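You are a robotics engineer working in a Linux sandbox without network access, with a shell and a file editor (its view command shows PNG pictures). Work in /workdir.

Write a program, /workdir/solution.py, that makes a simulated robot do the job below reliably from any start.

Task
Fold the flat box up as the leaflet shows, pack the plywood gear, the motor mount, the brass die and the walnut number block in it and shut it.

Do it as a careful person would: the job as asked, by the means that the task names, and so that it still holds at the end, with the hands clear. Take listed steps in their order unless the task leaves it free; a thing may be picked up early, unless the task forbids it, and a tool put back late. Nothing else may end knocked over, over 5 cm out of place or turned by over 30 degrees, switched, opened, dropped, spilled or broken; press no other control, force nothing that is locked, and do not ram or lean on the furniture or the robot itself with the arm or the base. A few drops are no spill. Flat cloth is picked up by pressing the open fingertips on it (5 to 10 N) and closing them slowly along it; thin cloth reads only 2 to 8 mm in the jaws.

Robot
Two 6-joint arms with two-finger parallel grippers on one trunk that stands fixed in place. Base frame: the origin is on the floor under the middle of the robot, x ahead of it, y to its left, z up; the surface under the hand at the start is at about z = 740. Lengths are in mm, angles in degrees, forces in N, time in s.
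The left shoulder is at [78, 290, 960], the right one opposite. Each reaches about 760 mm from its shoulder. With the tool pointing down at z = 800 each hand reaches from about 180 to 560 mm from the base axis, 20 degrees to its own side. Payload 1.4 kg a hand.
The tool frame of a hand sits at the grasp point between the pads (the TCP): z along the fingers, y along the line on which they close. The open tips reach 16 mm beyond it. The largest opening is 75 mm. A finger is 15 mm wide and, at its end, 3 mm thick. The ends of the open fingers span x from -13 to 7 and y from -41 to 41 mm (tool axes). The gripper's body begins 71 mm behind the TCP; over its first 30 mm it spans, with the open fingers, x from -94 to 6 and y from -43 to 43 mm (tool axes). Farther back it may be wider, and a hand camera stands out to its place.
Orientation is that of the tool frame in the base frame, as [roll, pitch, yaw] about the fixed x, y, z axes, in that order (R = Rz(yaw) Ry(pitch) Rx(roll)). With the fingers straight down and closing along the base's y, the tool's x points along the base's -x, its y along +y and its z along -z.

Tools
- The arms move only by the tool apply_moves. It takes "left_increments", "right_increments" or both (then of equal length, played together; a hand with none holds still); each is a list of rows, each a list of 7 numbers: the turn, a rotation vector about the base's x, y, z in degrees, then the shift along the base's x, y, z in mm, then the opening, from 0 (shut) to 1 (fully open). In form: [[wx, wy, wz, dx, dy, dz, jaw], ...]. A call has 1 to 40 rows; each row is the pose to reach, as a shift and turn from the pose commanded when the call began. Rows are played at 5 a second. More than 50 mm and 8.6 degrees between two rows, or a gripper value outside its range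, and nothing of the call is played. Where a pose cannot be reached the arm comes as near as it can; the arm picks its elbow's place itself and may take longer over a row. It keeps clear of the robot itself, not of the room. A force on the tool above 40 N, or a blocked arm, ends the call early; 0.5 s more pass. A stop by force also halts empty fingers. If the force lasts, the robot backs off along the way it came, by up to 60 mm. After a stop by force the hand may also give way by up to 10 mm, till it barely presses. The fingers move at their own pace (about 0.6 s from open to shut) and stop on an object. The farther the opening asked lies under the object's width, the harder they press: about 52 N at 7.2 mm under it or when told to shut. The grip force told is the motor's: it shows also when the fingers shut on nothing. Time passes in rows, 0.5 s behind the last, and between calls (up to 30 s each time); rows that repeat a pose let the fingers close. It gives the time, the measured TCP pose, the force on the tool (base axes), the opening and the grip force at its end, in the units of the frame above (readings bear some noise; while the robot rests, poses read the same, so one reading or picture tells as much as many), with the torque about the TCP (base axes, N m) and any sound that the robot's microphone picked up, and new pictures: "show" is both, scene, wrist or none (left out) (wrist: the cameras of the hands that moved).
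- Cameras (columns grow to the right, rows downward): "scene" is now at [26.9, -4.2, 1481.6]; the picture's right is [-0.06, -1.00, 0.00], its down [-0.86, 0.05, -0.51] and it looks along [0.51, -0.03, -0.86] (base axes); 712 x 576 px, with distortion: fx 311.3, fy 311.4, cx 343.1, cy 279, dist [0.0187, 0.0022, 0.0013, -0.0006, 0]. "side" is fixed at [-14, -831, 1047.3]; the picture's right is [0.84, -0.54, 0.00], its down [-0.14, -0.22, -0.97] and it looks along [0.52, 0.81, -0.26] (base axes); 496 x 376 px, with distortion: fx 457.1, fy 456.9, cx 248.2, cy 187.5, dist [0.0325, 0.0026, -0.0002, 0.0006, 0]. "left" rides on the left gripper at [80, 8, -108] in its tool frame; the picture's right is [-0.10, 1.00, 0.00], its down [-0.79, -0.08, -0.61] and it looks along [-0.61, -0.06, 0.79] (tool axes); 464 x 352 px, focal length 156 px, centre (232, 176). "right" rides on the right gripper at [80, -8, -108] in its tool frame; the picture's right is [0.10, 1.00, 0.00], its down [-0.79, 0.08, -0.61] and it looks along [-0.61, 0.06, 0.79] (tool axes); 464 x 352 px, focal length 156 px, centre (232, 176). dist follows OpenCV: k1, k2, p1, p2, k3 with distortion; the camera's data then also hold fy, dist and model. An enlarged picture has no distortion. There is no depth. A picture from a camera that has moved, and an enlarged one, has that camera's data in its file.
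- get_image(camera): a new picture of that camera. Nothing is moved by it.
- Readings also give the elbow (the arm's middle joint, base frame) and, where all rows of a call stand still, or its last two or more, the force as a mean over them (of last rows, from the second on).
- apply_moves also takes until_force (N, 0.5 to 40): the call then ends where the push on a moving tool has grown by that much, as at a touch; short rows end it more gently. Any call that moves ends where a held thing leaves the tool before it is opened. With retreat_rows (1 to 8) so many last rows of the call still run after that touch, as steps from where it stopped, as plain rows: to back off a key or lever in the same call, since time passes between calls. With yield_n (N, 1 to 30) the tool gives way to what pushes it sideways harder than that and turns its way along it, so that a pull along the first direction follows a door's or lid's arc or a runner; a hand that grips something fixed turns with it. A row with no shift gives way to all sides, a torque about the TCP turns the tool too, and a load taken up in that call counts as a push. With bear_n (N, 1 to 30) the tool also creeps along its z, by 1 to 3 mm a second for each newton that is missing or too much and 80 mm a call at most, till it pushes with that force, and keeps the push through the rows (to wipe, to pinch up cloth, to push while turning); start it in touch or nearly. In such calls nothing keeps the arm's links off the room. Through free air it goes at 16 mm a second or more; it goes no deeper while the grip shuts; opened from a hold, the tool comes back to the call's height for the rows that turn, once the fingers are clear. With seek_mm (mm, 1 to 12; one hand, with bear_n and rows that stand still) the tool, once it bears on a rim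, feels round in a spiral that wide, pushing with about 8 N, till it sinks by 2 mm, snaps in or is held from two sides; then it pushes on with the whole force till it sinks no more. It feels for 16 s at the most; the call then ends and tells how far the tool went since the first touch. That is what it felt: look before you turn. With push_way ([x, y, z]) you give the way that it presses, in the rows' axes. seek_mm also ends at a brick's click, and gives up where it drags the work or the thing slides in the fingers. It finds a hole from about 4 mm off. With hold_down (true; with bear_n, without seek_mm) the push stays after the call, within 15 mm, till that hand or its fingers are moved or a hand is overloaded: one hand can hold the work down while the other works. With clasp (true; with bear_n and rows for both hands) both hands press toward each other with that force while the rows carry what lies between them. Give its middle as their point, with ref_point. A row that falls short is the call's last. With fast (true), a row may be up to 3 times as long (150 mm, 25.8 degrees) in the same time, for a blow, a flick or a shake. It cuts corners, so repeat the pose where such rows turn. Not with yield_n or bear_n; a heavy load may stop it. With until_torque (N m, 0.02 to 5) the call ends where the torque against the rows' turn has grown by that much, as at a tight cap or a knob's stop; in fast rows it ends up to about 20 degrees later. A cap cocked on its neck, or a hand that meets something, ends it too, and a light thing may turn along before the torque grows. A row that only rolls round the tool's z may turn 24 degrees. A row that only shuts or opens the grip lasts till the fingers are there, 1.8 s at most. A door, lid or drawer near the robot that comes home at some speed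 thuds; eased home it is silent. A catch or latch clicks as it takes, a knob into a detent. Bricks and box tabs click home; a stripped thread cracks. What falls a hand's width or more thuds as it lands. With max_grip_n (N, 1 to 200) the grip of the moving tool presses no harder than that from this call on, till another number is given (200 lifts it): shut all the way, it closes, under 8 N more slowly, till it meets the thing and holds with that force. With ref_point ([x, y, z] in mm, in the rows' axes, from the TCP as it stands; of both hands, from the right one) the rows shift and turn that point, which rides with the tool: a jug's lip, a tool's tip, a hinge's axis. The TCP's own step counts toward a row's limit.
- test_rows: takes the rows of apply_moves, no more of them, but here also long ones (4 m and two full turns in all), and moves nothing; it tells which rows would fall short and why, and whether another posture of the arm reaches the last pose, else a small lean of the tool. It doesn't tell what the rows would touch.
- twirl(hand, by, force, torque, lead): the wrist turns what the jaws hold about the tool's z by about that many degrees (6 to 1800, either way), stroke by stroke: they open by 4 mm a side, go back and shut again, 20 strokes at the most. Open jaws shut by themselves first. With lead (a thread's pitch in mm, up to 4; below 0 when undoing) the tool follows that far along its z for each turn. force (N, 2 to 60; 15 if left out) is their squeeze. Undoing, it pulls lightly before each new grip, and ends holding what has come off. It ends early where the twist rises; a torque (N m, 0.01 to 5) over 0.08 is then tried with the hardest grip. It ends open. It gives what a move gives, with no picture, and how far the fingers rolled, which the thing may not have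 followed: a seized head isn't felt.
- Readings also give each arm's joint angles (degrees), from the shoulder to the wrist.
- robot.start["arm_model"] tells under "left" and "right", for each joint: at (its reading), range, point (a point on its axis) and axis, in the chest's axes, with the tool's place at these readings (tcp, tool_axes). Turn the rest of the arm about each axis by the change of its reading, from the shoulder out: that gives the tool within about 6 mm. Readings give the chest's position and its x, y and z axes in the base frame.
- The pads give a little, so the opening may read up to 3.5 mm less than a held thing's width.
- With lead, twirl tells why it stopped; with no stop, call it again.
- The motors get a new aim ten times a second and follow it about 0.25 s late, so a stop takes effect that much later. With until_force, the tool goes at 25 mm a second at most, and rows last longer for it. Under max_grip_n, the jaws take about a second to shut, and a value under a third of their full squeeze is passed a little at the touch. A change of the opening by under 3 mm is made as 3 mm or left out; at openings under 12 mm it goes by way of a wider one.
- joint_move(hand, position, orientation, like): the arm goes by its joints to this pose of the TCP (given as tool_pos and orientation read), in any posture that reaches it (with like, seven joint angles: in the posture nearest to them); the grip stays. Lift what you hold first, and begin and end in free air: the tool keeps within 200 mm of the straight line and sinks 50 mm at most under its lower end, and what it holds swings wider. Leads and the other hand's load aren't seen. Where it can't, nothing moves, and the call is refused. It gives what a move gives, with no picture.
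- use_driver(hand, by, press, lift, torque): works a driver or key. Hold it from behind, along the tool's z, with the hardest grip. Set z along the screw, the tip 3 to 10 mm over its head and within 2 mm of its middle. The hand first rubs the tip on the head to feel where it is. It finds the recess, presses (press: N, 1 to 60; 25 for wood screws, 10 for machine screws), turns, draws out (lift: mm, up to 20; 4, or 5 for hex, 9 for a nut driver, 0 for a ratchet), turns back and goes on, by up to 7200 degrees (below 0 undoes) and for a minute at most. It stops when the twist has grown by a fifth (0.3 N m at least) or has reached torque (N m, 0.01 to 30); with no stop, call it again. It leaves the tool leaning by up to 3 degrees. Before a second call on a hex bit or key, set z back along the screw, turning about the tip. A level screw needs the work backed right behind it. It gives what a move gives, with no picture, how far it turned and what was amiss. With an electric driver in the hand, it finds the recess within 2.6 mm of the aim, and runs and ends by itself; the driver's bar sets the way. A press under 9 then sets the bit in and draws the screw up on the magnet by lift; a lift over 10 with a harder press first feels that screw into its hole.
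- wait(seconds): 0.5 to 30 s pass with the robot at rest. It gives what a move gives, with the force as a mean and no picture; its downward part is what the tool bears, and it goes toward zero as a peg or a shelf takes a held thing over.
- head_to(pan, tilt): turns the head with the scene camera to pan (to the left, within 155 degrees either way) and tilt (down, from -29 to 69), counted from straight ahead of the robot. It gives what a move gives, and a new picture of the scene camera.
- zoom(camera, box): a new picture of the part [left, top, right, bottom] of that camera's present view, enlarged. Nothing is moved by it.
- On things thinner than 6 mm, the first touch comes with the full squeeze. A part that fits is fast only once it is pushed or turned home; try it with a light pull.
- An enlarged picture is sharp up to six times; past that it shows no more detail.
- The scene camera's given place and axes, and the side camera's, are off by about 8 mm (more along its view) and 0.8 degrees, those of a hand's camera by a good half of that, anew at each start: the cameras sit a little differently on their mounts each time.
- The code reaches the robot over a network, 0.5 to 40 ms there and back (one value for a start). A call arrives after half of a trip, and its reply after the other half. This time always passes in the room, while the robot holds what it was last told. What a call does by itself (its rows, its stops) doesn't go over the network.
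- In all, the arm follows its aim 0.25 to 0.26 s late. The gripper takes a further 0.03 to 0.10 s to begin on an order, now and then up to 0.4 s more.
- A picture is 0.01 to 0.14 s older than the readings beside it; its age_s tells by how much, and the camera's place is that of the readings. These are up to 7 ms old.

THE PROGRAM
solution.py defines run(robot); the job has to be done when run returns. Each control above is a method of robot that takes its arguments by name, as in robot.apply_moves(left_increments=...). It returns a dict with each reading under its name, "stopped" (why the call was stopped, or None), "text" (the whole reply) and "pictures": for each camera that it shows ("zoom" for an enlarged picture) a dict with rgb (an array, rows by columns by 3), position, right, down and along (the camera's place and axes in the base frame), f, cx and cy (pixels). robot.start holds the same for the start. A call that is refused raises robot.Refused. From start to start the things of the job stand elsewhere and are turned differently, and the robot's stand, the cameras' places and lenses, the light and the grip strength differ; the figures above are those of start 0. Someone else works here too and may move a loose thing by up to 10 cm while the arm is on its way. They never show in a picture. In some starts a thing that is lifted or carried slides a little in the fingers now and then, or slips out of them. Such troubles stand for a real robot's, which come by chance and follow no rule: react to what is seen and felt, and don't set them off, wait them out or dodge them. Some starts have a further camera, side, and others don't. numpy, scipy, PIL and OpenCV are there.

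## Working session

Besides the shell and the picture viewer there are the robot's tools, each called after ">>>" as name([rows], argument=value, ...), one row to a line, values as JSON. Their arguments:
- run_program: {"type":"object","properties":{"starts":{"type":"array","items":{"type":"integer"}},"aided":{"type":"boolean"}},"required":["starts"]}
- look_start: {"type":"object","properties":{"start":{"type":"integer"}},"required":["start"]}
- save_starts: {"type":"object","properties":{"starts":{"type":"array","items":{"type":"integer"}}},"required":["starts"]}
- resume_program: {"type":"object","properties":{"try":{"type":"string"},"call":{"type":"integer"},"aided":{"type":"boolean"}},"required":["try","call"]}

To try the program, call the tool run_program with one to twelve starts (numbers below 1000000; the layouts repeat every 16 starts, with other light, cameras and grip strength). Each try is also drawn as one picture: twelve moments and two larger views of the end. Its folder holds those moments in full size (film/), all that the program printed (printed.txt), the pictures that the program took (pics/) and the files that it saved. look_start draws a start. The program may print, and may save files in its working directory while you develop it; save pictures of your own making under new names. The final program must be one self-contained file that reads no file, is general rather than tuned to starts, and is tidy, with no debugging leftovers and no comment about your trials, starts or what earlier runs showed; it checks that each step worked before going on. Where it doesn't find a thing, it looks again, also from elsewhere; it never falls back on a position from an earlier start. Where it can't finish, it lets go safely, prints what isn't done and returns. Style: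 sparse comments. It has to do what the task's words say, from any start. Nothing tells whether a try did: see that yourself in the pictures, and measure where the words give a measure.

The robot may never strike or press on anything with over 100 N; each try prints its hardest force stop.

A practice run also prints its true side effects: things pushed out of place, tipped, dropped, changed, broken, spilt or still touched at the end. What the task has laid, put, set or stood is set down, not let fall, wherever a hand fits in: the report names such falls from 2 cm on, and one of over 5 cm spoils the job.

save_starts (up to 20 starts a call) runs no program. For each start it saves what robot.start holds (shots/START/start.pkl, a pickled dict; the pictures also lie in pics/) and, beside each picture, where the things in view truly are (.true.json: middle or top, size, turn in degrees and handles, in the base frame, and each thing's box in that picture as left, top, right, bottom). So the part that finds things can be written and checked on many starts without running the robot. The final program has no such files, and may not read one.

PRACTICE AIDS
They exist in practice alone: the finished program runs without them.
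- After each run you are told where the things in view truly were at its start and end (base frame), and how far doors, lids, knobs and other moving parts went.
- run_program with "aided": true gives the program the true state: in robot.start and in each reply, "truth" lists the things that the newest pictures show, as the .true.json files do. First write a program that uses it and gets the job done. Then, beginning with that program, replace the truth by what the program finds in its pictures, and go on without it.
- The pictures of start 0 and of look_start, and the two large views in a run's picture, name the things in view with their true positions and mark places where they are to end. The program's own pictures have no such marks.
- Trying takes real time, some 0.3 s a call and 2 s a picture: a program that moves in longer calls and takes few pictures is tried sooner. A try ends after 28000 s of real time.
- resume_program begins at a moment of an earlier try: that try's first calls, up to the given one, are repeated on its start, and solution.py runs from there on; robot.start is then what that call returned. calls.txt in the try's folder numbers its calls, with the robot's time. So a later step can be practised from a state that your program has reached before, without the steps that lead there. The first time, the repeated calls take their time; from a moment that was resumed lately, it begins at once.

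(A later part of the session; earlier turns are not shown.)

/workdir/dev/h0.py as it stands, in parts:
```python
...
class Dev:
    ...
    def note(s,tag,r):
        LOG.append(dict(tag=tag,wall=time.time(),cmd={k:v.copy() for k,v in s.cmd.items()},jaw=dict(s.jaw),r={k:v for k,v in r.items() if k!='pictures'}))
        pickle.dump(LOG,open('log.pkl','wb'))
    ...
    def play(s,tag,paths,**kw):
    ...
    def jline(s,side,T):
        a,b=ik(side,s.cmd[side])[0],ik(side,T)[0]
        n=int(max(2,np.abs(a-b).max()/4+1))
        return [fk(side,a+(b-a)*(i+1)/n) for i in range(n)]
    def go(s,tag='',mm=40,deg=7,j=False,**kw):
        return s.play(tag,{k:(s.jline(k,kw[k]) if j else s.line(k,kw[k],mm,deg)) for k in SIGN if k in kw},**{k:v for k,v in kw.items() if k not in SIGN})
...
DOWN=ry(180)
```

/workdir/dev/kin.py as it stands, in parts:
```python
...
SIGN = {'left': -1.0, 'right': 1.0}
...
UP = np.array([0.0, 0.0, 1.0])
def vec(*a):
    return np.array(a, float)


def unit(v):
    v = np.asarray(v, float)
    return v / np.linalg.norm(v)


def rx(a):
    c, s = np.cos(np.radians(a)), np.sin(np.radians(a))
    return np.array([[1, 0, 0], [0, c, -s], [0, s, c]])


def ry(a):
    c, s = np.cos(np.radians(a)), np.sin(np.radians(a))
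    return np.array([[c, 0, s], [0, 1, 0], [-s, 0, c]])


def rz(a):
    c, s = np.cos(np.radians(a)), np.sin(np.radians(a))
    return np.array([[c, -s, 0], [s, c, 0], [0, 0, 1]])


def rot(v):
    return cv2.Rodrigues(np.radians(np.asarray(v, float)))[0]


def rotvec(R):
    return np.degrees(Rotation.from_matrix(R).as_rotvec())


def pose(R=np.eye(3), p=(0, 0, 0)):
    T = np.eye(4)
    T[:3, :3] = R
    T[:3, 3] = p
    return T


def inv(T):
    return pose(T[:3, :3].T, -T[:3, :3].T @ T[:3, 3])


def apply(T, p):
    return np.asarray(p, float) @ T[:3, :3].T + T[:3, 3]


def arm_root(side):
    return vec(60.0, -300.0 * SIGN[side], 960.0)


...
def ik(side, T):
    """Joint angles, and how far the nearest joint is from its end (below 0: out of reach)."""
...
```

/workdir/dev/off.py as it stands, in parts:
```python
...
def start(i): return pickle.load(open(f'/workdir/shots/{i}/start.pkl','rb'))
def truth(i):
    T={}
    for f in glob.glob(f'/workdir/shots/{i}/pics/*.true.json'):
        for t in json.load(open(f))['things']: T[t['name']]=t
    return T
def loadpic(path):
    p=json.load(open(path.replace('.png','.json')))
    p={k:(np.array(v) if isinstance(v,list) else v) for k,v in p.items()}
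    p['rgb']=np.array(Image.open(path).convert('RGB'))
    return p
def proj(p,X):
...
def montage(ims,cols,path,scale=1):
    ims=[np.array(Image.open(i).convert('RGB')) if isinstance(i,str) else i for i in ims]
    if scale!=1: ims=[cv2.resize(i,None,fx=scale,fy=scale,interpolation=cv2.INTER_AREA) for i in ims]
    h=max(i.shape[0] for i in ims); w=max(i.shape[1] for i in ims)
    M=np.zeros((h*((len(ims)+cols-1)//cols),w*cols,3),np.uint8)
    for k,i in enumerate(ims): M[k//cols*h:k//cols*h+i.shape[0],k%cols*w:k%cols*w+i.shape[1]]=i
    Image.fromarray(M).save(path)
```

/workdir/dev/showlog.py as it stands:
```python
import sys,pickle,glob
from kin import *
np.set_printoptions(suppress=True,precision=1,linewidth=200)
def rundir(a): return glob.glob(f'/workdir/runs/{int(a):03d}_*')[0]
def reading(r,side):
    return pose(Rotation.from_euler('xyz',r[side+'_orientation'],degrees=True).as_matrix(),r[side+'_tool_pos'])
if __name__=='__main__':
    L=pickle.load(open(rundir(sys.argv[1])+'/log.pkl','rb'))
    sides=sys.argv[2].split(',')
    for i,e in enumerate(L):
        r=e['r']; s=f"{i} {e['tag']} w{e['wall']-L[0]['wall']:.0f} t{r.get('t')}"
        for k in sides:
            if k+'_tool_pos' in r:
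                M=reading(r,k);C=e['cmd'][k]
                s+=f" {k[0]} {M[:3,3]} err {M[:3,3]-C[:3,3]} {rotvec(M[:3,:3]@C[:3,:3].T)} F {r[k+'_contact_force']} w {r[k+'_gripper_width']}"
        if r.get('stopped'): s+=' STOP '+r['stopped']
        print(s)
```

```bash
cd /workdir/dev; cat > model.py <<'EOF'


TABLE_Z = 740.0
CARD = 2.8
FLOOR_Z = TABLE_Z + CARD / 2


def mirrored(half):
    return half + [(u, -v) for u, v in half[::-1]]


def make_panels():
    """name: (parent, point on the crease, outward direction, outline), on the flat blank."""
    panels = {
        'base': (None, None, None, mirrored([(81.5, 86.5), (-81.5, 86.5)])),
        'front': ('base', (81.5, 0), (1, 0), mirrored([(132.5, 87.7), (88, 87.7), (81.5, 86.5)])),
        'top': ('front', (132.5, 0), (1, 0), mirrored([(139.5, 83.4), (132.5, 83.4)])),
        'inner': ('top', (139.5, 0), (1, 0), mirrored(
            [(187.7, 30), (190.8, 32), (190.8, 63), (187.7, 65), (187.7, 80.5), (139.5, 83.2)])),
        'back': ('base', (-81.5, 0), (-1, 0), mirrored([(-81.5, 86.3), (-132.7, 86.3)])),
        'lid': ('back', (-132.7, 0), (-1, 0), mirrored([(-132.7, 82.5), (-285.7, 82.5)])),
        'flap': ('lid', (-285.7, 0), (-1, 0), mirrored([(-285.7, 77), (-328, 65.7)])),
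    }
    ear = [(78.5, 89.6), (137, 89.6), (137, 125.3), (117, 135.2), (78.5, 135.2)]
    wing = [(-139, 82.4), (-140.5, 90), (-146, 100), (-157, 109.5), (-171, 118.3), (-185.3, 125),
            (-261.7, 125), (-278.5, 82.4)]
    for s, tag in ((1, '+'), (-1, '-')):
        panels['side' + tag] = ('base', (0, 86.5 * s), (0, s), [
            (78.5, 86.5 * s), (78.5, 137 * s), (-78.5, 137 * s), (-78.5, 86.5 * s)])
        for e, name in ((1, 'front_ear'), (-1, 'back_ear')):
            panels[name + tag] = ('side' + tag, (78.5 * e, 0), (e, 0), [(u * e, v * s) for u, v in ear])
        panels['wing' + tag] = ('lid', (0, 82.4 * s), (0, s), [(u, v * s) for u, v in wing])
    return panels


PANELS = make_panels()


def hinge(name, angle):
    _, point, out, _ = PANELS[name]
    p = vec(*point, 0)
    R = rot(np.cross(vec(*out, 0), UP) * angle)
    return pose(R, p - R @ p)


def panel_poses(box, angles):
    poses = {'base': box}
    for name, (parent, *_) in PANELS.items():
        if parent:
            poses[name] = poses[parent] @ hinge(name, angles[name]) if angles.get(name) else poses[parent]
    return poses


def box_pose(x, y, heading):
    return pose(rz(heading), (x, y, FLOOR_Z))


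def outline(name, z=0.0):
    flat = np.array(PANELS[name][3], float)
    return np.c_[flat, np.full(len(flat), z)]


def outline_samples(step=6.0):
    """Points along every panel's rim, with the rim's direction."""
    samples = {}
    for name in PANELS:
        corners, points, along = outline(name), [], []
        for a, b in zip(corners, np.roll(corners, -1, 0)):
            n = int(np.linalg.norm(b - a) / step)
            points += [a + (b - a) * (i + 0.5) / n for i in range(n)]
            along += [unit(b - a)] * n
        samples[name] = np.array(points), np.array(along)
    return samples


RIMS = outline_samples()
EOF
cat > /tmp/t.py <<'EOF'
import sys; sys.path.insert(0,'/workdir/dev')
from off import *
exec(open('/workdir/dev/kin.py').read()+open('/workdir/dev/model.py').read())
np.set_printoptions(precision=2,suppress=True,linewidth=200)
for i in range(16):
    s=start(i); T=truth(i); b=T['flat box']; B=box_pose(*b['centre'][:2],b['yaw']-90)
    out=f'{i:2d}'
    for c in ['scene','right','left']:
        p=s['pictures'][c]; im=cv2.blur(p['rgb'].astype(np.float32),(5,5))+2
        def col(X):
            u=proj(p,X).round().astype(int); ok=(u[:,0]>=0)&(u[:,1]>=0)&(u[:,0]<im.shape[1])&(u[:,1]<im.shape[0])
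            return im[u[ok,1],u[ok,0]]
        g=np.random.default_rng(0).uniform(-1,1,(3000,3))
        C=col(apply(B,g*[130,120,0])); N=col(apply(B,g*[400,200,0]))
        f=lambda C:np.c_[np.log(C[:,0]/C[:,2]),np.log(C[:,1]**2/C[:,0]/C[:,2])/2,C.mean(1)/100]
        if len(C)<20: continue
        C=f(C); N=f(N); C=np.median(C[C[:,0]>np.percentile(C[:,0],90)-0.2],0); N=np.median(N[N[:,0]<np.percentile(N[:,0],5)+0.2],0)
        G=np.median(f(col(g*[100,400,0]+[40,0,850])),0) if c=='scene' else np.median(f(im[320:350,200:280].reshape(-1,3)),0)
        out+=f' | {c[0]} card{C} tab{N} grey{G}'
    print(out)
EOF
python3 /tmp/t.py
```

```text
 0 | s card[0.51 0.05 0.98] tab[-0.27  0.01  0.81] grey[ 0.02 -0.01  0.61] | r card[0.46 0.04 0.97] tab[-0.34  0.01  0.79] grey[ 0.02 -0.01  0.37] | l card[0.47 0.05 1.2 ] tab[-0.32  0.02  0.98] grey[ 0.02 -0.    0.53]
 1 | s card[0.67 0.06 1.43] tab[-0.07  0.01  1.11] grey[ 0.25 -0.01  0.54] | r card[0.5  0.09 1.43] tab[-0.27  0.05  1.19] grey[0.13 0.04 0.35] | l card[0.54 0.08 1.41] tab[-0.21  0.04  1.13] grey[0.15 0.03 0.45]
 2 | s card[0.43 0.06 1.54] tab[-0.3   0.02  1.27] grey[-0.02 -0.    0.65] | r card[0.48 0.06 1.27] tab[-0.32  0.03  0.96] grey[0.05 0.01 0.49] | l card[0.4  0.07 1.67] tab[-0.35  0.03  1.15] grey[-0.01  0.02  0.54]
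 3 | s card[0.41 0.04 1.06] tab[-0.37  0.    0.74] grey[-0.07 -0.03  0.41] | r card[0.4  0.04 1.24] tab[-0.39  0.01  0.8 ] grey[-0.02 -0.01  0.31] | l card[0.41 0.04 1.2 ] tab[-0.37  0.    0.74] grey[ 0.03 -0.02  0.25]
 4 | s card[0.52 0.06 0.98] tab[-0.27  0.02  0.89] grey[ 0.04 -0.    0.71] | r card[0.53 0.05 0.95] tab[-0.29  0.02  0.87] grey[0.09 0.   0.42] | l card[0.49 0.05 1.22] tab[-0.3   0.02  1.13] grey[0.1  0.01 0.39]
 5 | s card[0.48 0.05 1.47] tab[-0.29  0.01  1.2 ] grey[ 0.   -0.01  0.91] | r card[0.43 0.06 1.42] tab[-0.35  0.03  1.09] grey[0.02 0.01 0.56] | l card[0.44 0.04 1.43] tab[-0.32  0.01  0.97] grey[ 0.03 -0.01  0.69]
 6 | s card[0.4  0.05 1.17] tab[-0.39  0.01  0.98] grey[-0.08 -0.01  0.73] | r card[0.43 0.05 1.09] tab[-0.37  0.02  0.92] grey[-0.02  0.    0.35] | l card[0.49 0.04 1.34] tab[-0.28  0.    1.14] grey[ 0.06 -0.02  0.49]
 7 | s card[0.51 0.07 1.35] tab[-0.24  0.03  0.99] grey[0.06 0.01 0.47] | r card[0.51 0.07 1.33] tab[-0.26  0.03  0.89] grey[0.11 0.01 0.38] | l card[0.52 0.07 1.4 ] tab[-0.23  0.03  0.86] grey[0.14 0.01 0.32]
 8 | s card[0.42 0.06 0.85] tab[-0.36  0.03  0.99] grey[-0.06  0.    0.55] | r card[0.36 0.06 1.01] tab[-0.43  0.03  0.91] grey[-0.05  0.02  0.34] | l card[0.42 0.05 1.15] tab[-0.34  0.02  1.08] grey[0.04 0.01 0.39]
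 9 | s card[0.43 0.08 1.41] tab[-0.32  0.04  0.95] grey[-0.02  0.01  0.49] | r card[0.44 0.07 1.24] tab[-0.34  0.04  0.79] grey[0.02 0.02 0.29] | l card[0.48 0.05 1.36] tab[-0.27  0.01  0.83] grey[ 0.08 -0.01  0.41]
10 | s card[0.8  0.05 1.21] tab[0.03 0.01 1.  ] grey[ 0.32 -0.02  0.88] | r card[0.63 0.08 1.02] tab[-0.18  0.04  0.84] grey[0.22 0.03 0.3 ] | l card[0.62 0.09 1.42] tab[-0.15  0.05  1.16] grey[0.2  0.04 0.57]
11 | s card[0.38 0.06 1.32] tab[-0.39  0.02  0.95] grey[-0.08  0.    0.35] | r card[0.49 0.05 1.43] tab[-0.27  0.01  0.93] grey[ 0.16 -0.    0.27] | l card[0.41 0.06 1.37] tab[-0.34  0.02  0.93] grey[0.03 0.01 0.28]
12 | s card[0.63 0.05 0.93] tab[-0.15  0.02  0.74] grey[ 0.16 -0.01  0.56] | r card[0.8  0.03 0.79] tab[-0.01 -0.    0.64] grey[ 0.42 -0.02  0.37] | l card[0.62 0.05 0.86] tab[-0.18  0.01  0.69] grey[ 0.2  -0.    0.51]
13 | s card[0.6  0.09 0.85] tab[-0.21  0.05  0.75] grey[0.11 0.03 0.6 ] | r card[0.67 0.09 0.72] tab[-0.17  0.05  0.58] grey[0.31 0.05 0.2 ] | l card[0.64 0.09 1.03] tab[-0.17  0.05  0.87] grey[0.22 0.04 0.37]
14 | s card[0.48 0.06 1.32] tab[-0.28  0.02  1.  ] grey[ 0.02 -0.    0.73] | r card[0.44 0.06 1.45] tab[-0.33  0.03  1.04] grey[0.05 0.02 0.37] | l card[0.45 0.04 1.17] tab[-0.34  0.01  1.03] grey[ 0.02 -0.01  0.48]
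15 | s card[0.58 0.06 1.17] tab[-0.21  0.03  1.01] grey[0.11 0.   0.69] | r card[0.55 0.08 1.25] tab[-0.24  0.04  1.09] grey[0.12 0.03 0.5 ] | l card[0.49 0.08 1.02] tab[-0.32  0.05  1.03] grey[0.03 0.03 0.47]
```

```bash
cd /workdir/dev; cat > vision.py <<'EOF'


CARD_TINT, TABLE_TINT = 0.47, -0.31


def log_tint(rgb):
    return np.log((rgb[..., 0] + 3) / (rgb[..., 2] + 3))


def white_point(picture, grey_pixels):
    """The camera's colour cast, from the robot's grey and the peaks of card and table."""
    rgb = cv2.blur(picture['rgb'].astype(np.float32), (5, 5))
    tint = log_tint(rgb)[rgb.mean(2) > 45]
    grey = np.median(log_tint(rgb[grey_pixels])) - 0.02
    tries = grey + np.linspace(-0.13, 0.13, 27)
    near = lambda value: np.exp(-0.5 * ((tint[::7] - value) / 0.04) ** 2).sum() + 20
    return tries[np.argmax([near(w + CARD_TINT) * near(w + TABLE_TINT) for w in tries])]


class View:
    def __init__(self, picture, white=0.0):
        self.rgb = picture['rgb'].astype(np.float32)
        axes = np.array([picture['right'], picture['down'], picture['along']], float).T
        self.told = pose(Rotation.from_matrix(axes).as_matrix(), picture['position'])
        self.T = self.told
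        self.f = vec(picture['f'], picture.get('fy', picture['f']))
        self.c = vec(picture['cx'], picture['cy']) - 0.5
        self.dist = picture.get('dist')
        self.size = self.rgb.shape[1::-1]
        soft = cv2.GaussianBlur(self.rgb, (0, 0), 0.7)
        soft[..., 0] *= np.exp(-white / 2)
        soft[..., 2] *= np.exp(white / 2)
        self.soft = soft
        self.tint = log_tint(soft)
        self.green = np.log((soft[..., 1] + 3) ** 2 / (soft[..., 0] + 3) / (soft[..., 2] + 3)) / 2
        self.light = soft.mean(2)
        self.warm = soft[..., 0] - soft[..., 2]

    def pixels(self, local):
        xy = local[..., :2] / np.maximum(local[..., 2:], 1.0)
        if self.dist is not None:
            k1, k2, p1, p2 = self.dist[:4]
            x, y = xy[..., 0], xy[..., 1]
            r2 = np.minimum(x * x + y * y, 4.0)
            gain = 1 + k1 * r2 + k2 * r2 * r2
            xy = np.stack([x * gain + 2 * p1 * x * y + p2 * (r2 + 2 * x * x),
                           y * gain + p1 * (r2 + 2 * y * y) + 2 * p2 * x * y], -1)
        return xy * self.f + self.c

    def project(self, points, T=None):
        return self.pixels(apply(inv(self.T if T is None else T), points))

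    def inside(self, px, margin=2):
        return ((px >= margin) & (px <= np.array(self.size) - 1 - margin)).all(-1)

    def sample(self, image, px):
        px = np.atleast_3d(px.astype(np.float32)) if px.ndim == 3 else px.astype(np.float32)[None]
        return cv2.remap(image, px[..., 0], px[..., 1], cv2.INTER_LINEAR)

    def fill(self, mask, corners, value, scale=1):
        local, kept = apply(inv(self.T), corners), []
        for a, b in zip(local, np.roll(local, -1, 0)):
            if a[2] > 15:
                kept.append(a)
            if (a[2] > 15) != (b[2] > 15):
                kept.append(a + (b - a) * (15 - a[2]) / (b[2] - a[2]))
        if len(kept) > 2:
            px = (self.pixels(np.array(kept)) + 0.5) * scale - 0.5
            cv2.fillPoly(mask, [np.int32(np.round(px * 16))], value, shift=4)

    def silhouette(self, poses, scale=3):
        mask = np.zeros((self.size[1] * scale, self.size[0] * scale), np.uint8)
        for name, T in poses.items():
            for z in (-CARD / 2, 0, CARD / 2):
                self.fill(mask, apply(T, outline(name, z)), 1, scale)
        return mask


def match_rims(view, poses, reach, names=None):
    """Pairs points on the box's outline with the nearest card-to-table edge across it."""
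    mask = view.silhouette(poses)
    covered = lambda px: view.sample(mask, (px + 0.5) * 3 - 0.5)[0] > 0
    steps = np.arange(-reach - 3, reach + 3.01, 0.5)
    found = {}
    for name, (points, along) in RIMS.items():
        if names and name not in names:
            continue
        T = inv(view.T) @ poses[name]
        px = view.pixels(apply(T, points))
        tangent = view.pixels(apply(T, points + along)) - px
        normal = tangent[:, ::-1] * (1, -1) / (np.linalg.norm(tangent, axis=1)[:, None] + 1e-9)
        rise = ((view.pixels(apply(T, points + UP * CARD / 2)) - px) * normal).sum(1)
        gap = (np.abs(rise) + 1.0)[:, None]
        ahead, behind = covered(px + normal * gap), covered(px - normal * gap)
        sign = np.where(ahead, -1.0, 1.0)
        rim = points + UP * CARD / 2 * np.sign(rise * sign)[:, None]
        normal = normal * sign[:, None]
        px = view.pixels(apply(T, rim))
        keep = (ahead != behind) & view.inside(px, 4) & (apply(T, rim)[:, 2] > 40)
        keep &= ~covered(px + normal * 3.5) & covered(px - normal * 3)
        if not keep.any():
            continue
        rim, px, normal = rim[keep], px[keep], normal[keep]
        line = px[:, None] + normal[:, None] * steps[:, None]
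        warm, tint = view.sample(view.warm, line), view.sample(view.tint, line)
        drop = warm[:, 4:-8] - warm[:, 8:-4]
        valid = (tint[:, :-12] > CARD_TINT - 0.2) & (tint[:, 12:] < TABLE_TINT + 0.22)
        valid &= view.inside(line[:, :-12], 0) & view.inside(line[:, 12:], 0)
        score = drop * valid / (1 + (steps[6:-6] / reach) ** 2)
        best = score.argmax(1)
        rows = np.flatnonzero(score.max(1) > 4)
        if not len(rows):
            continue
        window = best[rows, None] + np.arange(1, 12)
        fall = np.maximum(warm[rows[:, None], window - 1] - warm[rows[:, None], window + 1], 0) ** 2
        shift = (fall * steps[window]).sum(1) / (fall.sum(1) + 1e-9)
        found[name] = rim[rows], normal[rows], px[rows] + normal[rows] * shift[:, None]
    return found


def rim_errors(view, T, poses, found):
    back = inv(T)
    errors = [((view.pixels(apply(back @ poses[name], rim)) - seen) * normal).sum(1)
              for name, (rim, normal, seen) in found.items()]
    return np.concatenate(errors) if errors else np.zeros(0)


def robust_step(errors, x, spread, scale, rounds=3):
    """Gauss-Newton with Cauchy weights and a normal prior round zero."""
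    weigh = 0.3 / scale ** 2
    for _ in range(rounds):
        e = errors(x)
        J = np.array([(errors(x + d) - e) / d.sum() for d in np.diag(np.full(len(x), 0.01))]).T
        step = np.zeros(len(x))
        for _ in range(4):
            w = weigh / (1 + ((e + J @ step) / scale) ** 2) ** 2
            H = J.T @ (J * w[:, None]) + np.diag(spread ** -2.0)
            step = -np.linalg.solve(H, J.T @ (w * e) + x / spread ** 2)
        x = x + step
    return x, H


def fit_rims(views, state, spread, reaches=(14, 8, 4, 3), names=None):
    """Fits state(x) -> (panel poses, camera poses) to the pictures. Gives x, its information and the count of good points."""
    x = np.zeros(len(spread))

    def errors(x):
        poses, cameras = state(x)
        return np.concatenate([rim_errors(v, T, poses, f) for v, T, f in zip(views, cameras, found)])

    for reach in reaches:
        poses, cameras = state(x)
        for view, T in zip(views, cameras):
            view.T = T
        found = [match_rims(view, poses, reach, names) for view in views]
        x, H = robust_step(errors, x, np.asarray(spread, float), max(reach / 2.5, 0.8), 2)
    for view, T, f in zip(views, state(x)[1], found):
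        view.T, view.found = T, f
    return x, H, int((np.abs(errors(x)) < 1).sum())


def nudge(x):
    return pose(rot(x[3:6]), x[:3])


def find_blank(view):
    """The flat blank's place and heading in a wide view, and how well it fits."""
    cell = 5.0
    xs, ys = np.arange(-350, 1150, cell), np.arange(-950, 950, cell)
    px = view.project(np.stack(np.meshgrid(xs, ys, [TABLE_Z + CARD], indexing='ij'), -1)[:, :, 0])
    tint, green = view.sample(view.tint, px), view.sample(view.green, px)
    card = (np.abs(tint - CARD_TINT - 0.03) < 0.17) & (green > -0.02)
    votes = (card * 1.0 - (tint < TABLE_TINT + 0.14)) * view.inside(px) - 0.15 * ~card
    best = (-np.inf,)
    for heading in range(-180, 180, 3):
        shape = np.zeros((161, 161), np.uint8)
        for name in PANELS:
            corners = outline(name) @ rz(heading).T / cell + 80
            cv2.fillPoly(shape, [np.int32(corners[:, 1::-1] * 16)], 1, shift=4)
        template = 2.0 * shape - cv2.dilate(shape, np.ones((11, 11), np.uint8))
        score = cv2.matchTemplate(votes.astype(np.float32), template.astype(np.float32), cv2.TM_CCORR)
        i, j = np.unravel_index(score.argmax(), score.shape)
        best = max(best, (score[i, j] / shape.sum(), xs[i + 80], ys[j + 80], heading))
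    return vec(*best[1:]), best[0]


def grey_pixels(name, picture):
    if name != 'scene':
        return np.s_[-32:-2, 200:270]
    view = View(picture)
    px = view.project(np.stack(np.meshgrid(np.linspace(-40, 140, 12), np.linspace(-400, 400, 40), [850.0]), -1).reshape(-1, 3))
    px = px[view.inside(px)].astype(int)
    return px[:, 1], px[:, 0]
EOF
cat > lib.py <<'EOF'
import sys; sys.path.insert(0,'/workdir/dev')
from off import *
for _f in ['kin','model','vision']:
    exec(compile(open(f'/workdir/dev/{_f}.py').read(),_f+'.py','exec'))
np.set_printoptions(precision=2,suppress=True,linewidth=200)
def overlay(view,poses,k=2,gain=1.4,found=True):
    im=cv2.resize(np.clip(view.rgb*gain,0,255).astype(np.uint8),None,fx=k,fy=k,interpolation=cv2.INTER_CUBIC)
    for n,T in poses.items():
        c=outline(n,CARD/2)
        for a,b in zip(c,np.roll(c,-1,0)):
            X=apply(inv(view.T)@T,np.linspace(a,b,8)); X=X[X[:,2]>20]
            if len(X)>1: cv2.polylines(im,[np.int32(((view.pixels(X)+.5)*k-.5)*16)],False,(255,0,0),1,cv2.LINE_AA,4)
    if found:
      for n,(rim,nor,seen) in getattr(view,'found',{}).items():
        for s in seen: cv2.circle(im,tuple(np.int32(((s+.5)*k-.5)*16)),24,(0,255,0),-1,cv2.LINE_AA,4)
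    return im
EOF
cat > /tmp/t.py <<'EOF'
exec(open('/workdir/dev/lib.py').read())
ims=[]
for i in range(16):
    s=start(i); T=truth(i); b=T['flat box']; tb=vec(*b['centre'][:2],(b['yaw']-90+180)%360-180)
    t0=time.time()
    p=s['pictures']['scene']; w=white_point(p,grey_pixels('scene',p)); v=View(p,w)
    g,sc=find_blank(v)
    x,H,n=fit_rims([v],lambda x:(panel_poses(box_pose(*(g+x)),{}),[v.told]),[20,20,5],(8,4,3))
    out=f'{i} w {w:.2f} sc {sc:.2f} err {g-tb} {g+x-tb} n {n} t {time.time()-t0:.1f}'
    for c in ['right','left']:
        p=s['pictures'][c]; w=white_point(p,grey_pixels(c,p)); v=View(p,w); P=panel_poses(box_pose(*tb),{})
        x,H,n=fit_rims([v],lambda x:(P,[v.told@nudge(x)]),[8,8,8,4,4,4],(20,14,8,4,3))
        out+=f' | w {w:.2f} {x.round(1)} {n}'
        if i<3: ims.append(overlay(v,P,1))
    print(out)
montage(ims,3,'/tmp/a.png')
EOF
python3 /tmp/t.py
```

```text
0 w 0.02 sc 1.21 err [ 12. -19.   1.] [ 11.24 -18.85   1.16] n 116 t 1.2 | w -0.02 [-1.2 -1.1 -4.5 -0.4  1.4  1. ] 167 | w -0.00 [-1.7  2.8  5.   2.7  1.4 -1.8] 156
1 w 0.22 sc 0.93 err [-3. -2.  2.] [-1.47 -2.64  0.53] n 160 t 0.8 | w 0.03 [-4.6  5.3  4.7  0.8 -2.4 -3.9] 155 | w 0.10 [-10.9   3.    7.2   0.4   2.9  -4.7] 127
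2 w -0.03 sc 0.84 err [ 7.  3. -1.] [ 3.2   4.46 -0.25] n 117 t 0.8 | w -0.01 [ 3.8 -2.3 -2.3 -2.5 -0.   6.4] 153 | w -0.03 [ 3.1 -2.8 -2.1 -0.3 -3.1 -0.4] 77
3 w -0.06 sc 1.11 err [6. 7. 0.] [ 5.44  6.47 -0.28] n 123 t 1.0 | w -0.08 [-0.5  0.4 16.6 -0.7 -2.9  1.3] 181 | w -0.06 [ 8.2  3.5 -0.3  1.  -1.3  4.3] 144
4 w 0.04 sc 0.74 err [ 2. -5.  1.] [ 1.23 -7.82  0.1 ] n 74 t 1.0 | w 0.04 [ 1.1  0.6  5.1 -1.2 -1.2  2.1] 116 | w 0.02 [ 1.1  0.4 -2.3 -0.1 -2.   0.4] 98
5 w 0.01 sc 0.99 err [ 3. 11. -1.] [ 0.66  8.89 -0.3 ] n 124 t 1.1 | w -0.04 [-2.6  3.9 -0.7  1.9 -1.6 -2.9] 163 | w -0.02 [-7.6 -1.2  2.  -1.4  1.1 -0.3] 131
6 w -0.08 sc 0.97 err [ 9. -7.  0.] [ 8.9  -9.53 -1.12] n 149 t 1.2 | w -0.05 [-1.8  4.8  3.2  1.9  0.3 -0.7] 136 | w 0.03 [ 0.7 -5.4 -6.  -1.7 -1.   0.7] 126
7 w 0.05 sc 1.01 err [-2. 19. -1.] [-1.12 19.61 -0.22] n 106 t 1.1 | w 0.04 [-3.9 -1.8  2.  -1.9 -1.4 -4.1] 141 | w 0.07 [ 3.  -4.2 -1.1  1.1  1.4  1.7] 114
8 w -0.06 sc 0.84 err [ 4. 13. -2.] [ 0.74 10.94 -0.72] n 131 t 1.1 | w -0.12 [-7.4  6.5 -2.2  2.   1.3 -1.1] 171 | w -0.05 [ 2.  -3.5 -2.6 -0.   0.2  0.7] 126
9 w -0.03 sc 1.07 err [ 25. -22.   0.] [ 24.42 -18.64   0.01] n 171 t 1.1 | w -0.03 [-3.5  1.7 -0.8  0.4  1.1 -3.1] 167 | w 0.03 [-6.3 -9.5 -3.5 -1.  -1.8  0.5] 141
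10 w 0.32 sc 1.10 err [12.  3.  3.] [11.77  2.3   1.3 ] n 137 t 1.1 | w 0.14 [-0.5  5.9  7.2  3.5  1.5 -0.6] 144 | w 0.16 [ 8.3  2.4 -2.5  1.7  0.2  3.6] 121
11 w -0.09 sc 1.20 err [-10.  -1.  -2.] [-10.11  -0.55  -0.74] n 172 t 1.1 | w 0.02 [ 6.  -5.7 -0.9 -2.   0.6  2. ] 172 | w -0.05 [-3.3 -1.3  3.7  0.4  2.5  1.4] 110
12 w 0.16 sc 0.74 err [ 9. 11.  0.] [ 5.14 11.92  0.07] n 106 t 1.1 | w 0.31 [-1.5 -0.8 -1.2  3.1 -1.4  1.3] 124 | w 0.15 [ 4.4  1.8 -1.3  0.2 -1.   2.8] 112
13 w 0.11 sc 0.91 err [2. 2. 1.] [-0.23  3.13  0.7 ] n 144 t 1.2 | w 0.16 [-0.5 -8.1 -3.7 -3.6  2.9 -1.9] 141 | w 0.15 [-4.8 -4.4  3.4 -1.4 -0.2  0.5] 119
14 w 0.02 sc 0.87 err [-5.  4.  0.] [-4.2   4.65 -0.22] n 108 t 0.8 | w -0.03 [-1.9 -2.7  2.6 -0.2 -1.4 -0.3] 134 | w -0.03 [ 0.3 -2.2 -1.2 -0.4  1.3  1.7] 80
15 w 0.10 sc 0.90 err [10. -5. -1.] [ 8.65 -7.41 -0.57] n 143 t 0.8 | w 0.06 [ 0.9 -2.5  1.9 -1.8 -0.2  0.9] 151 | w -0.01 [ 0.5 -2.5 -0.3  1.1 -3.4  1.8] 91
```

View /tmp/a.png

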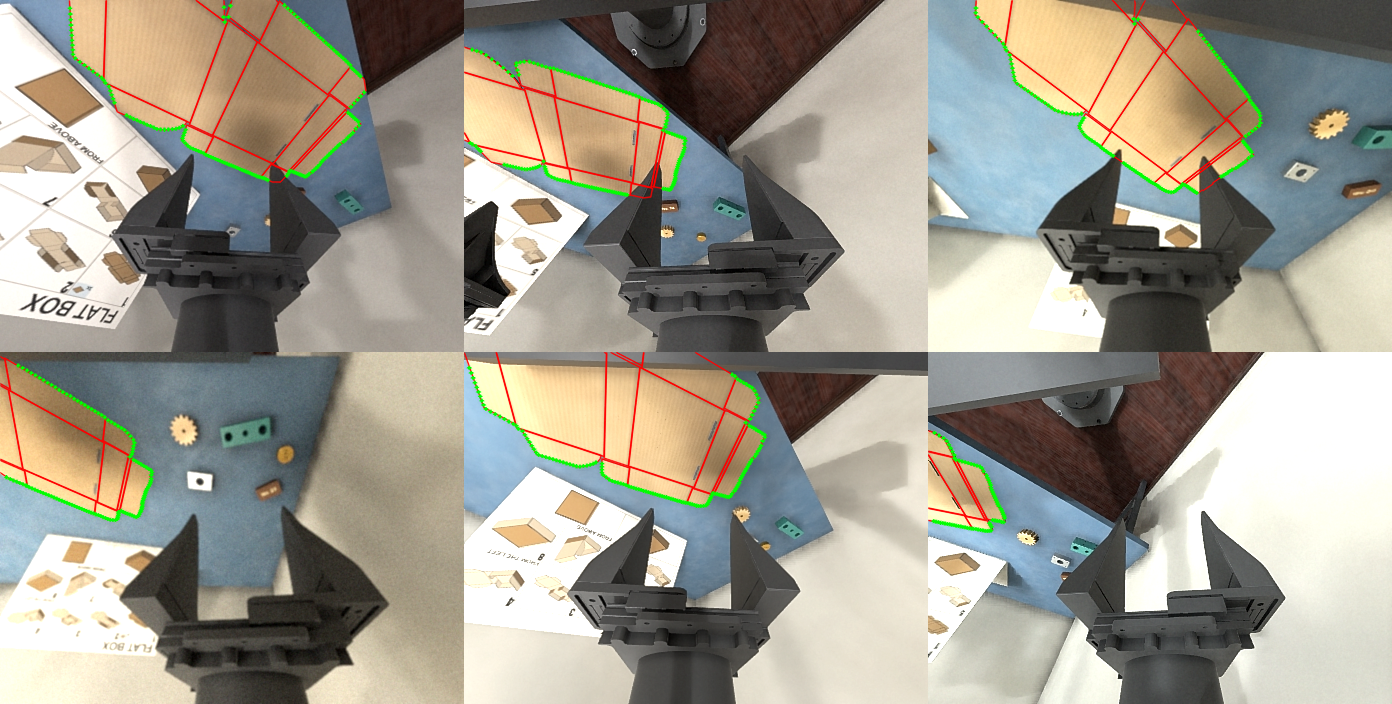

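```bash
cd /workdir/dev; cat > /tmp/t.py <<'EOF'
exec(open('/workdir/dev/lib.py').read())
from showlog import reading
import pickle
D='/workdir/runs/004_start11/'
L=pickle.load(open(D+'log.pkl','rb'))
for side in SIGN:
  for i in [0,5]:
    s=start(i); v=View(s['pictures'][side]); M=inv(reading(s,side))@v.told; print(side,M[:3,3],rotvec(M[:3,:3]),Rotation.from_matrix(M[:3,:3]).as_euler('xyz',degrees=True))
def back(v,T,px,axis,val):
    C=inv(T)@v.told; d=C[:3,:3]@np.r_[(np.array(px)-v.c)/v.f,1]; t=(val-C[axis,3])/d[axis]; return C[:3,3]+t*d
T=reading(L[9]['r'],'right'); v=View(loadpic(D+'pics/012_zoom.png'))
for px in [(221,62),(229,62),(211,100),(240,100),(128,195),(311,215),(222,120)]: print(px,back(v,T,px,0,6))
T=reading(L[4]['r'],'right'); v=View(loadpic(D+'pics/009_zoom.png'))
for px in [(133,54),(127,52),(313,69),(319,69),(102,88),(340,110),(462,232),(385,238)]: print(px,back(v,T,px,0,6))
print('side')
v=View(loadpic(D+'pics/007_zoom.png'))
for px in [(254,367),(283,365),(345,303),(440,227),(496,203),(243,197),(236,168),(408,165)]: print(px,back(v,T,px,1,-41))
v=View(loadpic(D+'pics/006_zoom.png'))
for px in [(254,340),(268,339),(385,256),(387,247),(247,262)]: print(px,back(v,T,px,1,-41))
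for px in [(101,167),(122,146),(149,169),(128,194),(265,150),(265,190),(340,190),(260,60),(340,60),(432,70),(345,110),(400,112),(370,20),(368,160)]: print(px,back(v,T,px,1,-8))
EOF
python3 /tmp/t.py
```

```text
left [  79.5    7.9 -106.6] [-28.5 -31.5  91.8] [-37.8  -0.   95.6]
left [  79.9    7.6 -106.9] [-28.5 -31.4  91.7] [-37.8  -0.   95.5]
right [  79.1   -8.3 -107.8] [-30.5 -27.8  81.2] [-37.7  -0.   84.5]
right [  79.9   -8.4 -107.9] [-30.6 -27.8  81. ] [-37.8  -0.1  84.3]
(221, 62) [ 6.  -4.3 13.8]
(229, 62) [ 6.  -1.  14.4]
(211, 100) [  6.   -7.2 -12.3]
(240, 100) [  6.    3.1 -11. ]
(128, 195) [  6.  -26.3 -54.1]
(311, 215) [  6.   20.4 -56.8]
(222, 120) [  6.   -3.1 -22.6]
(133, 54) [  6.  -39.5  14.4]
(127, 52) [  6.  -42.2  15.5]
(313, 69) [ 6.  35.1 14.4]
(319, 69) [ 6.  37.7 14.8]
(102, 88) [  6.  -44.8 -10. ]
(340, 110) [  6.   39.9 -12.1]
(462, 232) [  6.   59.9 -58.8]
(385, 238) [  6.   38.5 -61.7]
side
(254, 367) [  6.8 -41.   15.6]
(283, 365) [ -3.1 -41.   16.1]
(345, 303) [-24.5 -41.   -4.8]
(440, 227) [-57.  -41.  -29.5]
(496, 203) [-76.3 -41.  -36.3]
(243, 197) [  9.5 -41.  -47.8]
(236, 168) [ 11.6 -41.  -58.2]
(408, 165) [-45.4 -41.  -53.5]
(254, 340) [  7.  -41.   15.7]
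(268, 339) [ -4.1 -41.   16.3]
(385, 256) [-97.3 -41.  -45.2]
(387, 247) [-98.6 -41.  -52.7]
(247, 262) [ 11.3 -41.  -51.5]
(101, 167) [ 108.7   -8.  -121.3]
(122, 146) [  92.9   -8.  -135.8]
(149, 169) [  75.3   -8.  -117.4]
(128, 194) [ 91.5  -8.  -99.5]
(265, 150) [ -10.2   -8.  -126.1]
(265, 190) [ -9.9  -8.  -94.5]
(340, 190) [-69.3  -8.  -89.8]
(260, 60) [  -7.2   -8.  -192.8]
(340, 60) [ -66.5   -8.  -190.6]
(432, 70) [-139.2   -8.  -180.4]
(345, 110) [ -71.4   -8.  -153.2]
(400, 112) [-115.4   -8.  -149.3]
(370, 20) [ -88.3   -8.  -218.5]
(368, 160) [ -91.3   -8.  -112.7]
```

```bash
cd /workdir/dev; cat > e2.py <<'EOF'
def run(robot):
    d=Dev(robot)
    d.note('start',robot.start)
    tr={t['name']:t for t in robot.start['truth']}; b=tr['flat box']
    B=box_pose(*b['centre'][:2],b['yaw']-90)
    rng=np.random.default_rng(1)
    park={'left':pose(DOWN,[300,330,950]),'right':pose(rz(-40)@DOWN,[290,-400,960])}
    for side,other in (('right','left'),('left','right')):
        d.go('park',j=True,**{other:park[other]})
        P=[]
        while len(P)<26:
            p=apply(B,[rng.uniform(-60,160),rng.uniform(-90,130),rng.uniform(90,190)])
            if p[0]<290 or (side=='left' and p[1]<-170): continue
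            az=np.degrees(np.arctan2(*(p-arm_root(side))[1::-1]))
            R=rz(az)@ry(rng.uniform(-40,15))@rx(rng.uniform(-25,25))@rz(rng.uniform(-90,90))@DOWN
            T=pose(R,p); q,m=ik(side,T)
            if m<8 or q[2]<35: continue
            pts=apply(T,[[90,0,-118],[-95,0,-50],[-44,0,-166]])
            if pts[:,0].min()<215 or apply(inv(B),pts)[:,1].min()<-130: continue
            if np.dot(unit(B[:3,3]-apply(T,[80,0,-108])),R@[-.61,0,.79])<0.75: continue
            P.append((q[5],T))
        P.sort(key=lambda a:a[0]); P=P[::2]+P[1::2][::-1]
        for _,T in P:
            path=d.jline(side,T)
            r=d.play('cal',{side:path+[T]},show='wrist')
            if r['stopped']: print(r['stopped']); return
EOF
cat kin.py model.py vision.py h0.py e2.py > ../solution.py
```

```text
(no output)
```

>>> run_program(starts=[0], aided=true)

```text
start 0: the program crashed; ended at 108 s after 37 calls; force stops 0; side effects: none; picture: runs/005_start0/film.png
truly, at the start (base frame, mm): flat box middle [368.0, -81.0, 741.0], turned 158.0 degrees; plywood gear middle [698.0, 20.0, 749.0], turned 1.0 degrees; flat box inside top [368.0, -83.0, 743.0], turned 158.0 degrees; motor mount middle [769.0, -110.0, 748.0], turned 160.0 degrees; brass die middle [742.0, 139.0, 748.0], turned -130.0 degrees; walnut number block middle [573.0, 48.0, 749.0], turned 91.0 degrees; flat box back wall middle [328.0, -181.0, 741.0], turned to -0.0 degrees (shut 90.0, open 0.0); flat box left back ear middle [432.0, -222.0, 741.0], turned to 0.0 degrees (shut 90.0, open 0.0); flat box left side middle [472.0, -123.0, 741.0], turned to 0.0 degrees (shut 90.0, open 0.0); flat box lid middle [290.0, -275.0, 741.0], turned to 0.0 degrees (shut 90.0, open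 0.0); flat box right back ear middle [225.0, -138.0, 741.0], turned to 0.0 degrees (shut 90.0, open 0.0); flat box right front ear middle [305.0, 60.0, 741.0], turned to -0.0 degrees (shut 90.0, open 0.0); flat box right side middle [264.0, -39.0, 741.0], turned to 0.0 degrees (shut 90.0, open 0.0); flat box left lid wing middle [383.0, -316.0, 741.0], turned to 0.0 degrees (shut 90.0, open 0.0); flat box right lid wing middle [195.0, -240.0, 741.0], turned to 0.0 degrees (shut 90.0, open 0.0); flat box front wall middle [408.0, 18.0, 741.0], turned to -0.0 degrees (shut 90.0, open 0.0)
truly, at the end (base frame, mm): flat box middle [368.0, -81.0, 741.0], turned 158.0 degrees; plywood gear middle [698.0, 20.0, 749.0], turned 1.0 degrees; flat box inside top [368.0, -83.0, 743.0], turned 158.0 degrees; motor mount middle [769.0, -110.0, 748.0], turned 160.0 degrees; brass die middle [742.0, 139.0, 748.0], turned -130.0 degrees; walnut number block middle [573.0, 48.0, 749.0], turned 91.0 degrees; flat box front wall middle [408.0, 18.0, 741.0], turned to -0.0 degrees (shut 90.0, open 0.0); flat box wall top middle [419.0, 45.0, 741.0], turned to -0.0 degrees (shut 90.0, open 0.0); flat box inner wall middle [430.0, 71.0, 741.0], turned to -0.0 degrees (shut 90.0, open 0.0); flat box right front ear middle [305.0, 60.0, 741.0], turned to -0.0 degrees (shut 90.0, open 0.0); flat box left front ear middle [512.0, -23.0, 741.0], turned to -0.0 degrees (shut 90.0, open 0.0); flat box right side middle [264.0, -39.0, 741.0], turned to 0.0 degrees (shut 90.0, open 0.0); flat box lid flap middle [254.0, -366.0, 741.0], turned to 0.0 degrees (shut 90.0, open 0.0); box leaflet middle [482.0, -419.0, 873.0], turned -145.0 degrees; flat box left side middle [472.0, -123.0, 741.0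], turned to 0.0 degrees (shut 90.0, open 0.0); flat box lid middle [290.0, -275.0, 741.0], turned to 0.0 degrees (shut 90.0, open 0.0)
truly, parts that move: flat box back wall turns from 90 (shut) to 0 (open) degrees: -0 at the start, -0 to -0 on the way, -0 at the end; flat box left back ear turns from 90 (shut) to 0 (open) degrees: 0 at the start, 0 to 0 on the way, 0 at the end; flat box left side turns from 90 (shut) to 0 (open) degrees: 0 at the start, 0 to 0 on the way, 0 at the end; flat box lid turns from 90 (shut) to 0 (open) degrees: 0 at the start, 0 to 0 on the way, 0 at the end; flat box right back ear turns from 90 (shut) to 0 (open) degrees: 0 at the start, 0 to 0 on the way, 0 at the end; flat box right front ear turns from 90 (shut) to 0 (open) degrees: -0 at the start, -0 to -0 on the way, -0 at the end; flat box right side turns from 90 (shut) to 0 (open) degrees: 0 at the start, 0 to 0 on the way, 0 at the end; flat box left lid wing turns from 90 (shut) to 0 (open) degrees: 0 at the start, 0 to 0 on the way, 0 at the end
Traceback (most recent call last):
  File "solution.py", line 436, in run
    r=d.play('cal',{side:path+[T]},show='wrist')
  File "solution.py", line 391, in play
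    s.r=s.robot.apply_moves(**args,**kw)
        ~~~~~~~~~~~~~~~~~~~^^^^^^^^^^^^^
Refused: row 1 steps farther than a row can; nothing moved
```

```bash
cd /workdir/dev; cat > cal1.py <<'EOF'
exec(open('/workdir/dev/lib.py').read())
from showlog import reading,rundir
import pickle
def loadcal(run,st):
    D=rundir(run); L=pickle.load(open(D+'/log.pkl','rb')); s=start(st); b=truth(st)['flat box']; tb=vec(*b['centre'][:2],b['yaw']-90)
    P=panel_poses(box_pose(*tb),{}); out=[]
    files=sorted(f for f in glob.glob(D+'/pics/*.png') if not f.split('/')[-1].startswith('000'))
    E=[e for e in L if e['tag']=='cal']
    for f in files:
        side=f.split('_')[-1][:-4]; p=loadpic(f); w=white_point(s['pictures'][side],grey_pixels(side,None)); v=View(p,w)
        e=min(L,key=lambda e:np.linalg.norm(apply(reading(e['r'],side),[80,-8*SIGN[side],-108])-v.told[:3,3]))
        x,H,n=fit_rims([v],lambda x:(P,[v.told@nudge(x)]),[15,15,15,6,6,6],(24,14,8,4,3,3))
        out.append(dict(side=side,told=v.told,T=v.T,H=H,n=n,q=np.delete(e['r'][side+'_joint angles'],2),M=reading(e['r'],side),cmd=e['cmd'][side],x=x,F=e['r'][side+'_contact_force']))
    return out
if __name__=='__main__':
    out=loadcal(int(sys.argv[1]),int(sys.argv[2])); pickle.dump(out,open(f'/tmp/cal{sys.argv[1]}.pkl','wb'))
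    for o in out:
        tip=inv(o['told'])@o['M']
        print(o['side'][0],o['q'].round(),'qerr',(o['q']-ik(o['side'],o['cmd'])[0]).round(1),'tcp err',((o['T']@tip)[:3,3]-o['M'][:3,3]).round(1),rotvec(o['T'][:3,:3]@o['told'][:3,:3].T).round(1),o['n'])
EOF
python3 cal1.py 5 0; python3 showlog.py 5 left | tail -2
```

```text
r [ 38.  10. 117.  31.  94. -78.] qerr [-0.4  1.5 -0.9  1.1 -0.6  1. ] tcp err [-3.3  0.5  3.5] [1.3 0.  0.6] 125
r [ 38.  -8. 145.   8.  86. -61.] qerr [-0.5  1.1 -0.6  1.1  0.7 -0.8] tcp err [-4.9 -2.   4.4] [ 0.8 -0.7  0.8] 117
r [ 54.  58.  56.  74. 110. -47.] qerr [-0.4 -1.7  1.7 -1.3 -1.  -0.8] tcp err [-2.1  0.  -2.7] [ 1.5  0.6 -0.5] 107
r [ 34.  24.  92.  73.  72. -35.] qerr [ 0.5  1.7 -0.9  0.7  1.1 -0.6] tcp err [-0.5  2.1  1.5] [ 1.7 -0.8  0. ] 127
r [31. 26. 92. 50. 90. -7.] qerr [ 0.5 -1.1 -0.9  1.1 -0.8 -1. ] tcp err [-5.  -0.2  3.1] [ 1.7 -0.1  0.8] 122
r [ 19.   5. 130.  13.  80.  15.] qerr [ 0.5  1.2 -0.7  1.2  0.9 -0.9] tcp err [-6.4 -2.1  4. ] [ 1.1 -0.4  1.4] 120
r [ 34.  21. 100.  53. 102.  21.] qerr [-0.4 -1.3  1.2 -1.1 -0.7 -0.5] tcp err [-5.3  1.3  2.4] [1.7 0.2 0.2] 132
r [ 33.  28.  85.  66. 108.  27.] qerr [ 0.5 -1.5  1.4 -1.  -1.  -1. ] tcp err [-5.7  3.2  1.4] [2.  0.3 0.4] 135
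r [ 40.  12. 123.  13. 107.  40.] qerr [-0.6  1.4 -1.   1.5  0.3 -0.8] tcp err [-7.3 -2.3  2. ] [0.9 0.3 1.2] 114
r [44. 46. 53. 78. 81. 52.] qerr [-0.4 -1.5  1.2 -0.9  1.  -0.4] tcp err [-2.7 -0.6  1.8] [1.2 0.1 0. ] 142
r [ 24.  22. 112.  39.  84.  57.] qerr [ 0.3  1.3 -0.5  0.9 -0.6 -0.8] tcp err [-6.   2.3  4.9] [ 1.5 -0.3  0.5] 122
r [ 24.  22. 113.  40.  84.  73.] qerr [ 0.   0.7 -0.6 -0.9  1.  -1. ] tcp err [-4.2  2.   5.4] [ 1.6 -0.4  0.3] 162
r [27. 47. 69. 58. 68. 76.] qerr [-0.4 -1.5  1.1 -0.8  1.1 -0.6] tcp err [-2.2 -3.3  5.1] [ 1.6 -0.3  0.2] 136
r [ 35.  14. 119.  30.  86.  79.] qerr [-0.4  1.5 -1.   1.2 -0.7 -0.7] tcp err [-6.2  0.6  4.6] [ 1.2 -0.   0.5] 154
r [ 26.  10. 115.  28.  80.  75.] qerr [0.2 1.1 1.  0.7 0.7 0.6] tcp err [-7.8  2.4  4.7] [ 0.8 -0.3  0.9] 133
r [41. 43. 57. 77. 89. 72.] qerr [-0.5 -2.   2.3 -1.6 -0.8  0.7] tcp err [-4.6  1.2  2.2] [ 1.4  0.2 -0.1] 170
r [38. 36. 96. 36. 79. 54.] qerr [ 0.3  1.6 -0.4  0.9  0.8  0.7] tcp err [-6.2 -0.7  2.6] [ 1.  -0.1  0.6] 106
r [ 41.  49.  67.  78. 102.  45.] qerr [-0.5 -1.5  1.2 -1.1 -1.   0.6] tcp err [-3.6  3.2  0.3] [ 1.9  0.1 -0.7] 148
r [38. 30. 92. 56. 71. 42.] qerr [ 0.4  1.6 -0.9  1.1  1.1  0.4] tcp err [-4.   0.2  3.4] [ 1.2 -0.   0.3] 123
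r [ 38.  31.  91.  56. 105.  24.] qerr [ 0.4 -1.   0.9 -0.5 -1.   0.7] tcp err [-6.2  2.4  1.7] [1.9 0.4 0.3] 126
r [ 38.  11. 119.  22. 104.  18.] qerr [-0.6  1.3 -1.   1.5  0.6  0.7] tcp err [-6.  -2.2  2.5] [1.  0.3 0.8] 120
r [ 45.  56.  46.  77. 100.   2.] qerr [-0.5 -1.6  1.6 -1.   0.5  0.6] tcp err [-3.  -1.8 -0.2] [ 1.5  0.4 -0.1] 101
r [ 24.  20. 104.  40.  75. -22.] qerr [ 0.5  1.3 -0.7  0.9  1.1  1.1] tcp err [-4.1 -1.7  3.3] [ 1.3 -0.5  0.6] 116
r [ 61.  34.  96.  60. 109. -42.] qerr [-0.  -1.2  1.1 -0.9 -0.9  1. ] tcp err [-3.6  2.  -2. ] [ 1.6  0.6 -0.7] 125
r [ 53.   9. 116.  34. 107. -46.] qerr [ 0.5  1.2 -1.   1.5  0.8  0.8] tcp err [-6.5  1.1  1.3] [1.  0.2 0.8] 123
r [ 40.  30.  82.  77.  71. -74.] qerr [ 0.4 -1.3  1.2 -1.1  1.   1.1] tcp err [-0.8  3.   0.4] [ 2.  -1.  -0.3] 107
l [ 38.  25. 108.  18.  68. -79.] qerr [-0.3 -1.  -0.2  1.3  0.8  0.9] tcp err [ -3.   13.  -13.4] [2.  4.4 1.6] 148
l [ 43.   3. 114.  42.  77. -70.] qerr [-0.3  1.  -1.  -1.2 -0.8 -1.1] tcp err [ -2.9  12.5 -12.4] [2.1 3.8 1.7] 184
l [ 43.  22. 113.  13.  89. -67.] qerr [ 0.4 -1.1  1.3  1.4 -0.7 -0.8] tcp err [ -2.5   9.9 -16.2] [1.5 4.2 1. ] 159
l [ 58.  22. 109.  26.  86. -58.] qerr [ 0.1  0.7  1.5 -1.2  0.6 -0.9] tcp err [  0.5  17.3 -14.3] [3.  3.2 1.4] 139
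l [ 39.  32.  76.  53.  91. -54.] qerr [ 0.1 -1.7  1.8 -1.3 -0.5 -0.8] tcp err [ -3.9   8.3 -11.9] [1.2 3.8 1.5] 178
l [ 49.  37.  74.  69.  90. -46.] qerr [-0.  -1.3  0.3 -1.3  0.2 -0.9] tcp err [-0.4 12.4 -5.4] [2.3 2.9 2.4] 134
l [ 56.  35.  85.  47. 100. -25.] qerr [-0.3  1.9 -1.1  1.4 -0.8 -1.1] tcp err [  1.2  14.  -12.3] [2.4 3.2 1.9] 163
l [ 44.  29.  86.  46.  94. -22.] qerr [-0.   1.4 -0.6 -0.1  0.7 -1.1] tcp err [ -1.4   8.5 -11.6] [1.7 3.6 1.5] 184
35 cal w121 t106.6 l [341.9 -29.9 871.5] err [-1.   2.2 -9.8] [ 1.8  1.7 -1.1] F [3.5, -3.1, 0.1] w 75.0
36 cal w123 t108.2 l [393.7  17.7 903.6] err [ 3.6  0.2 -6.5] [ 1.3 -0.1 -0.8] F [3.1, -3.2, 0.6] w 75.0
```

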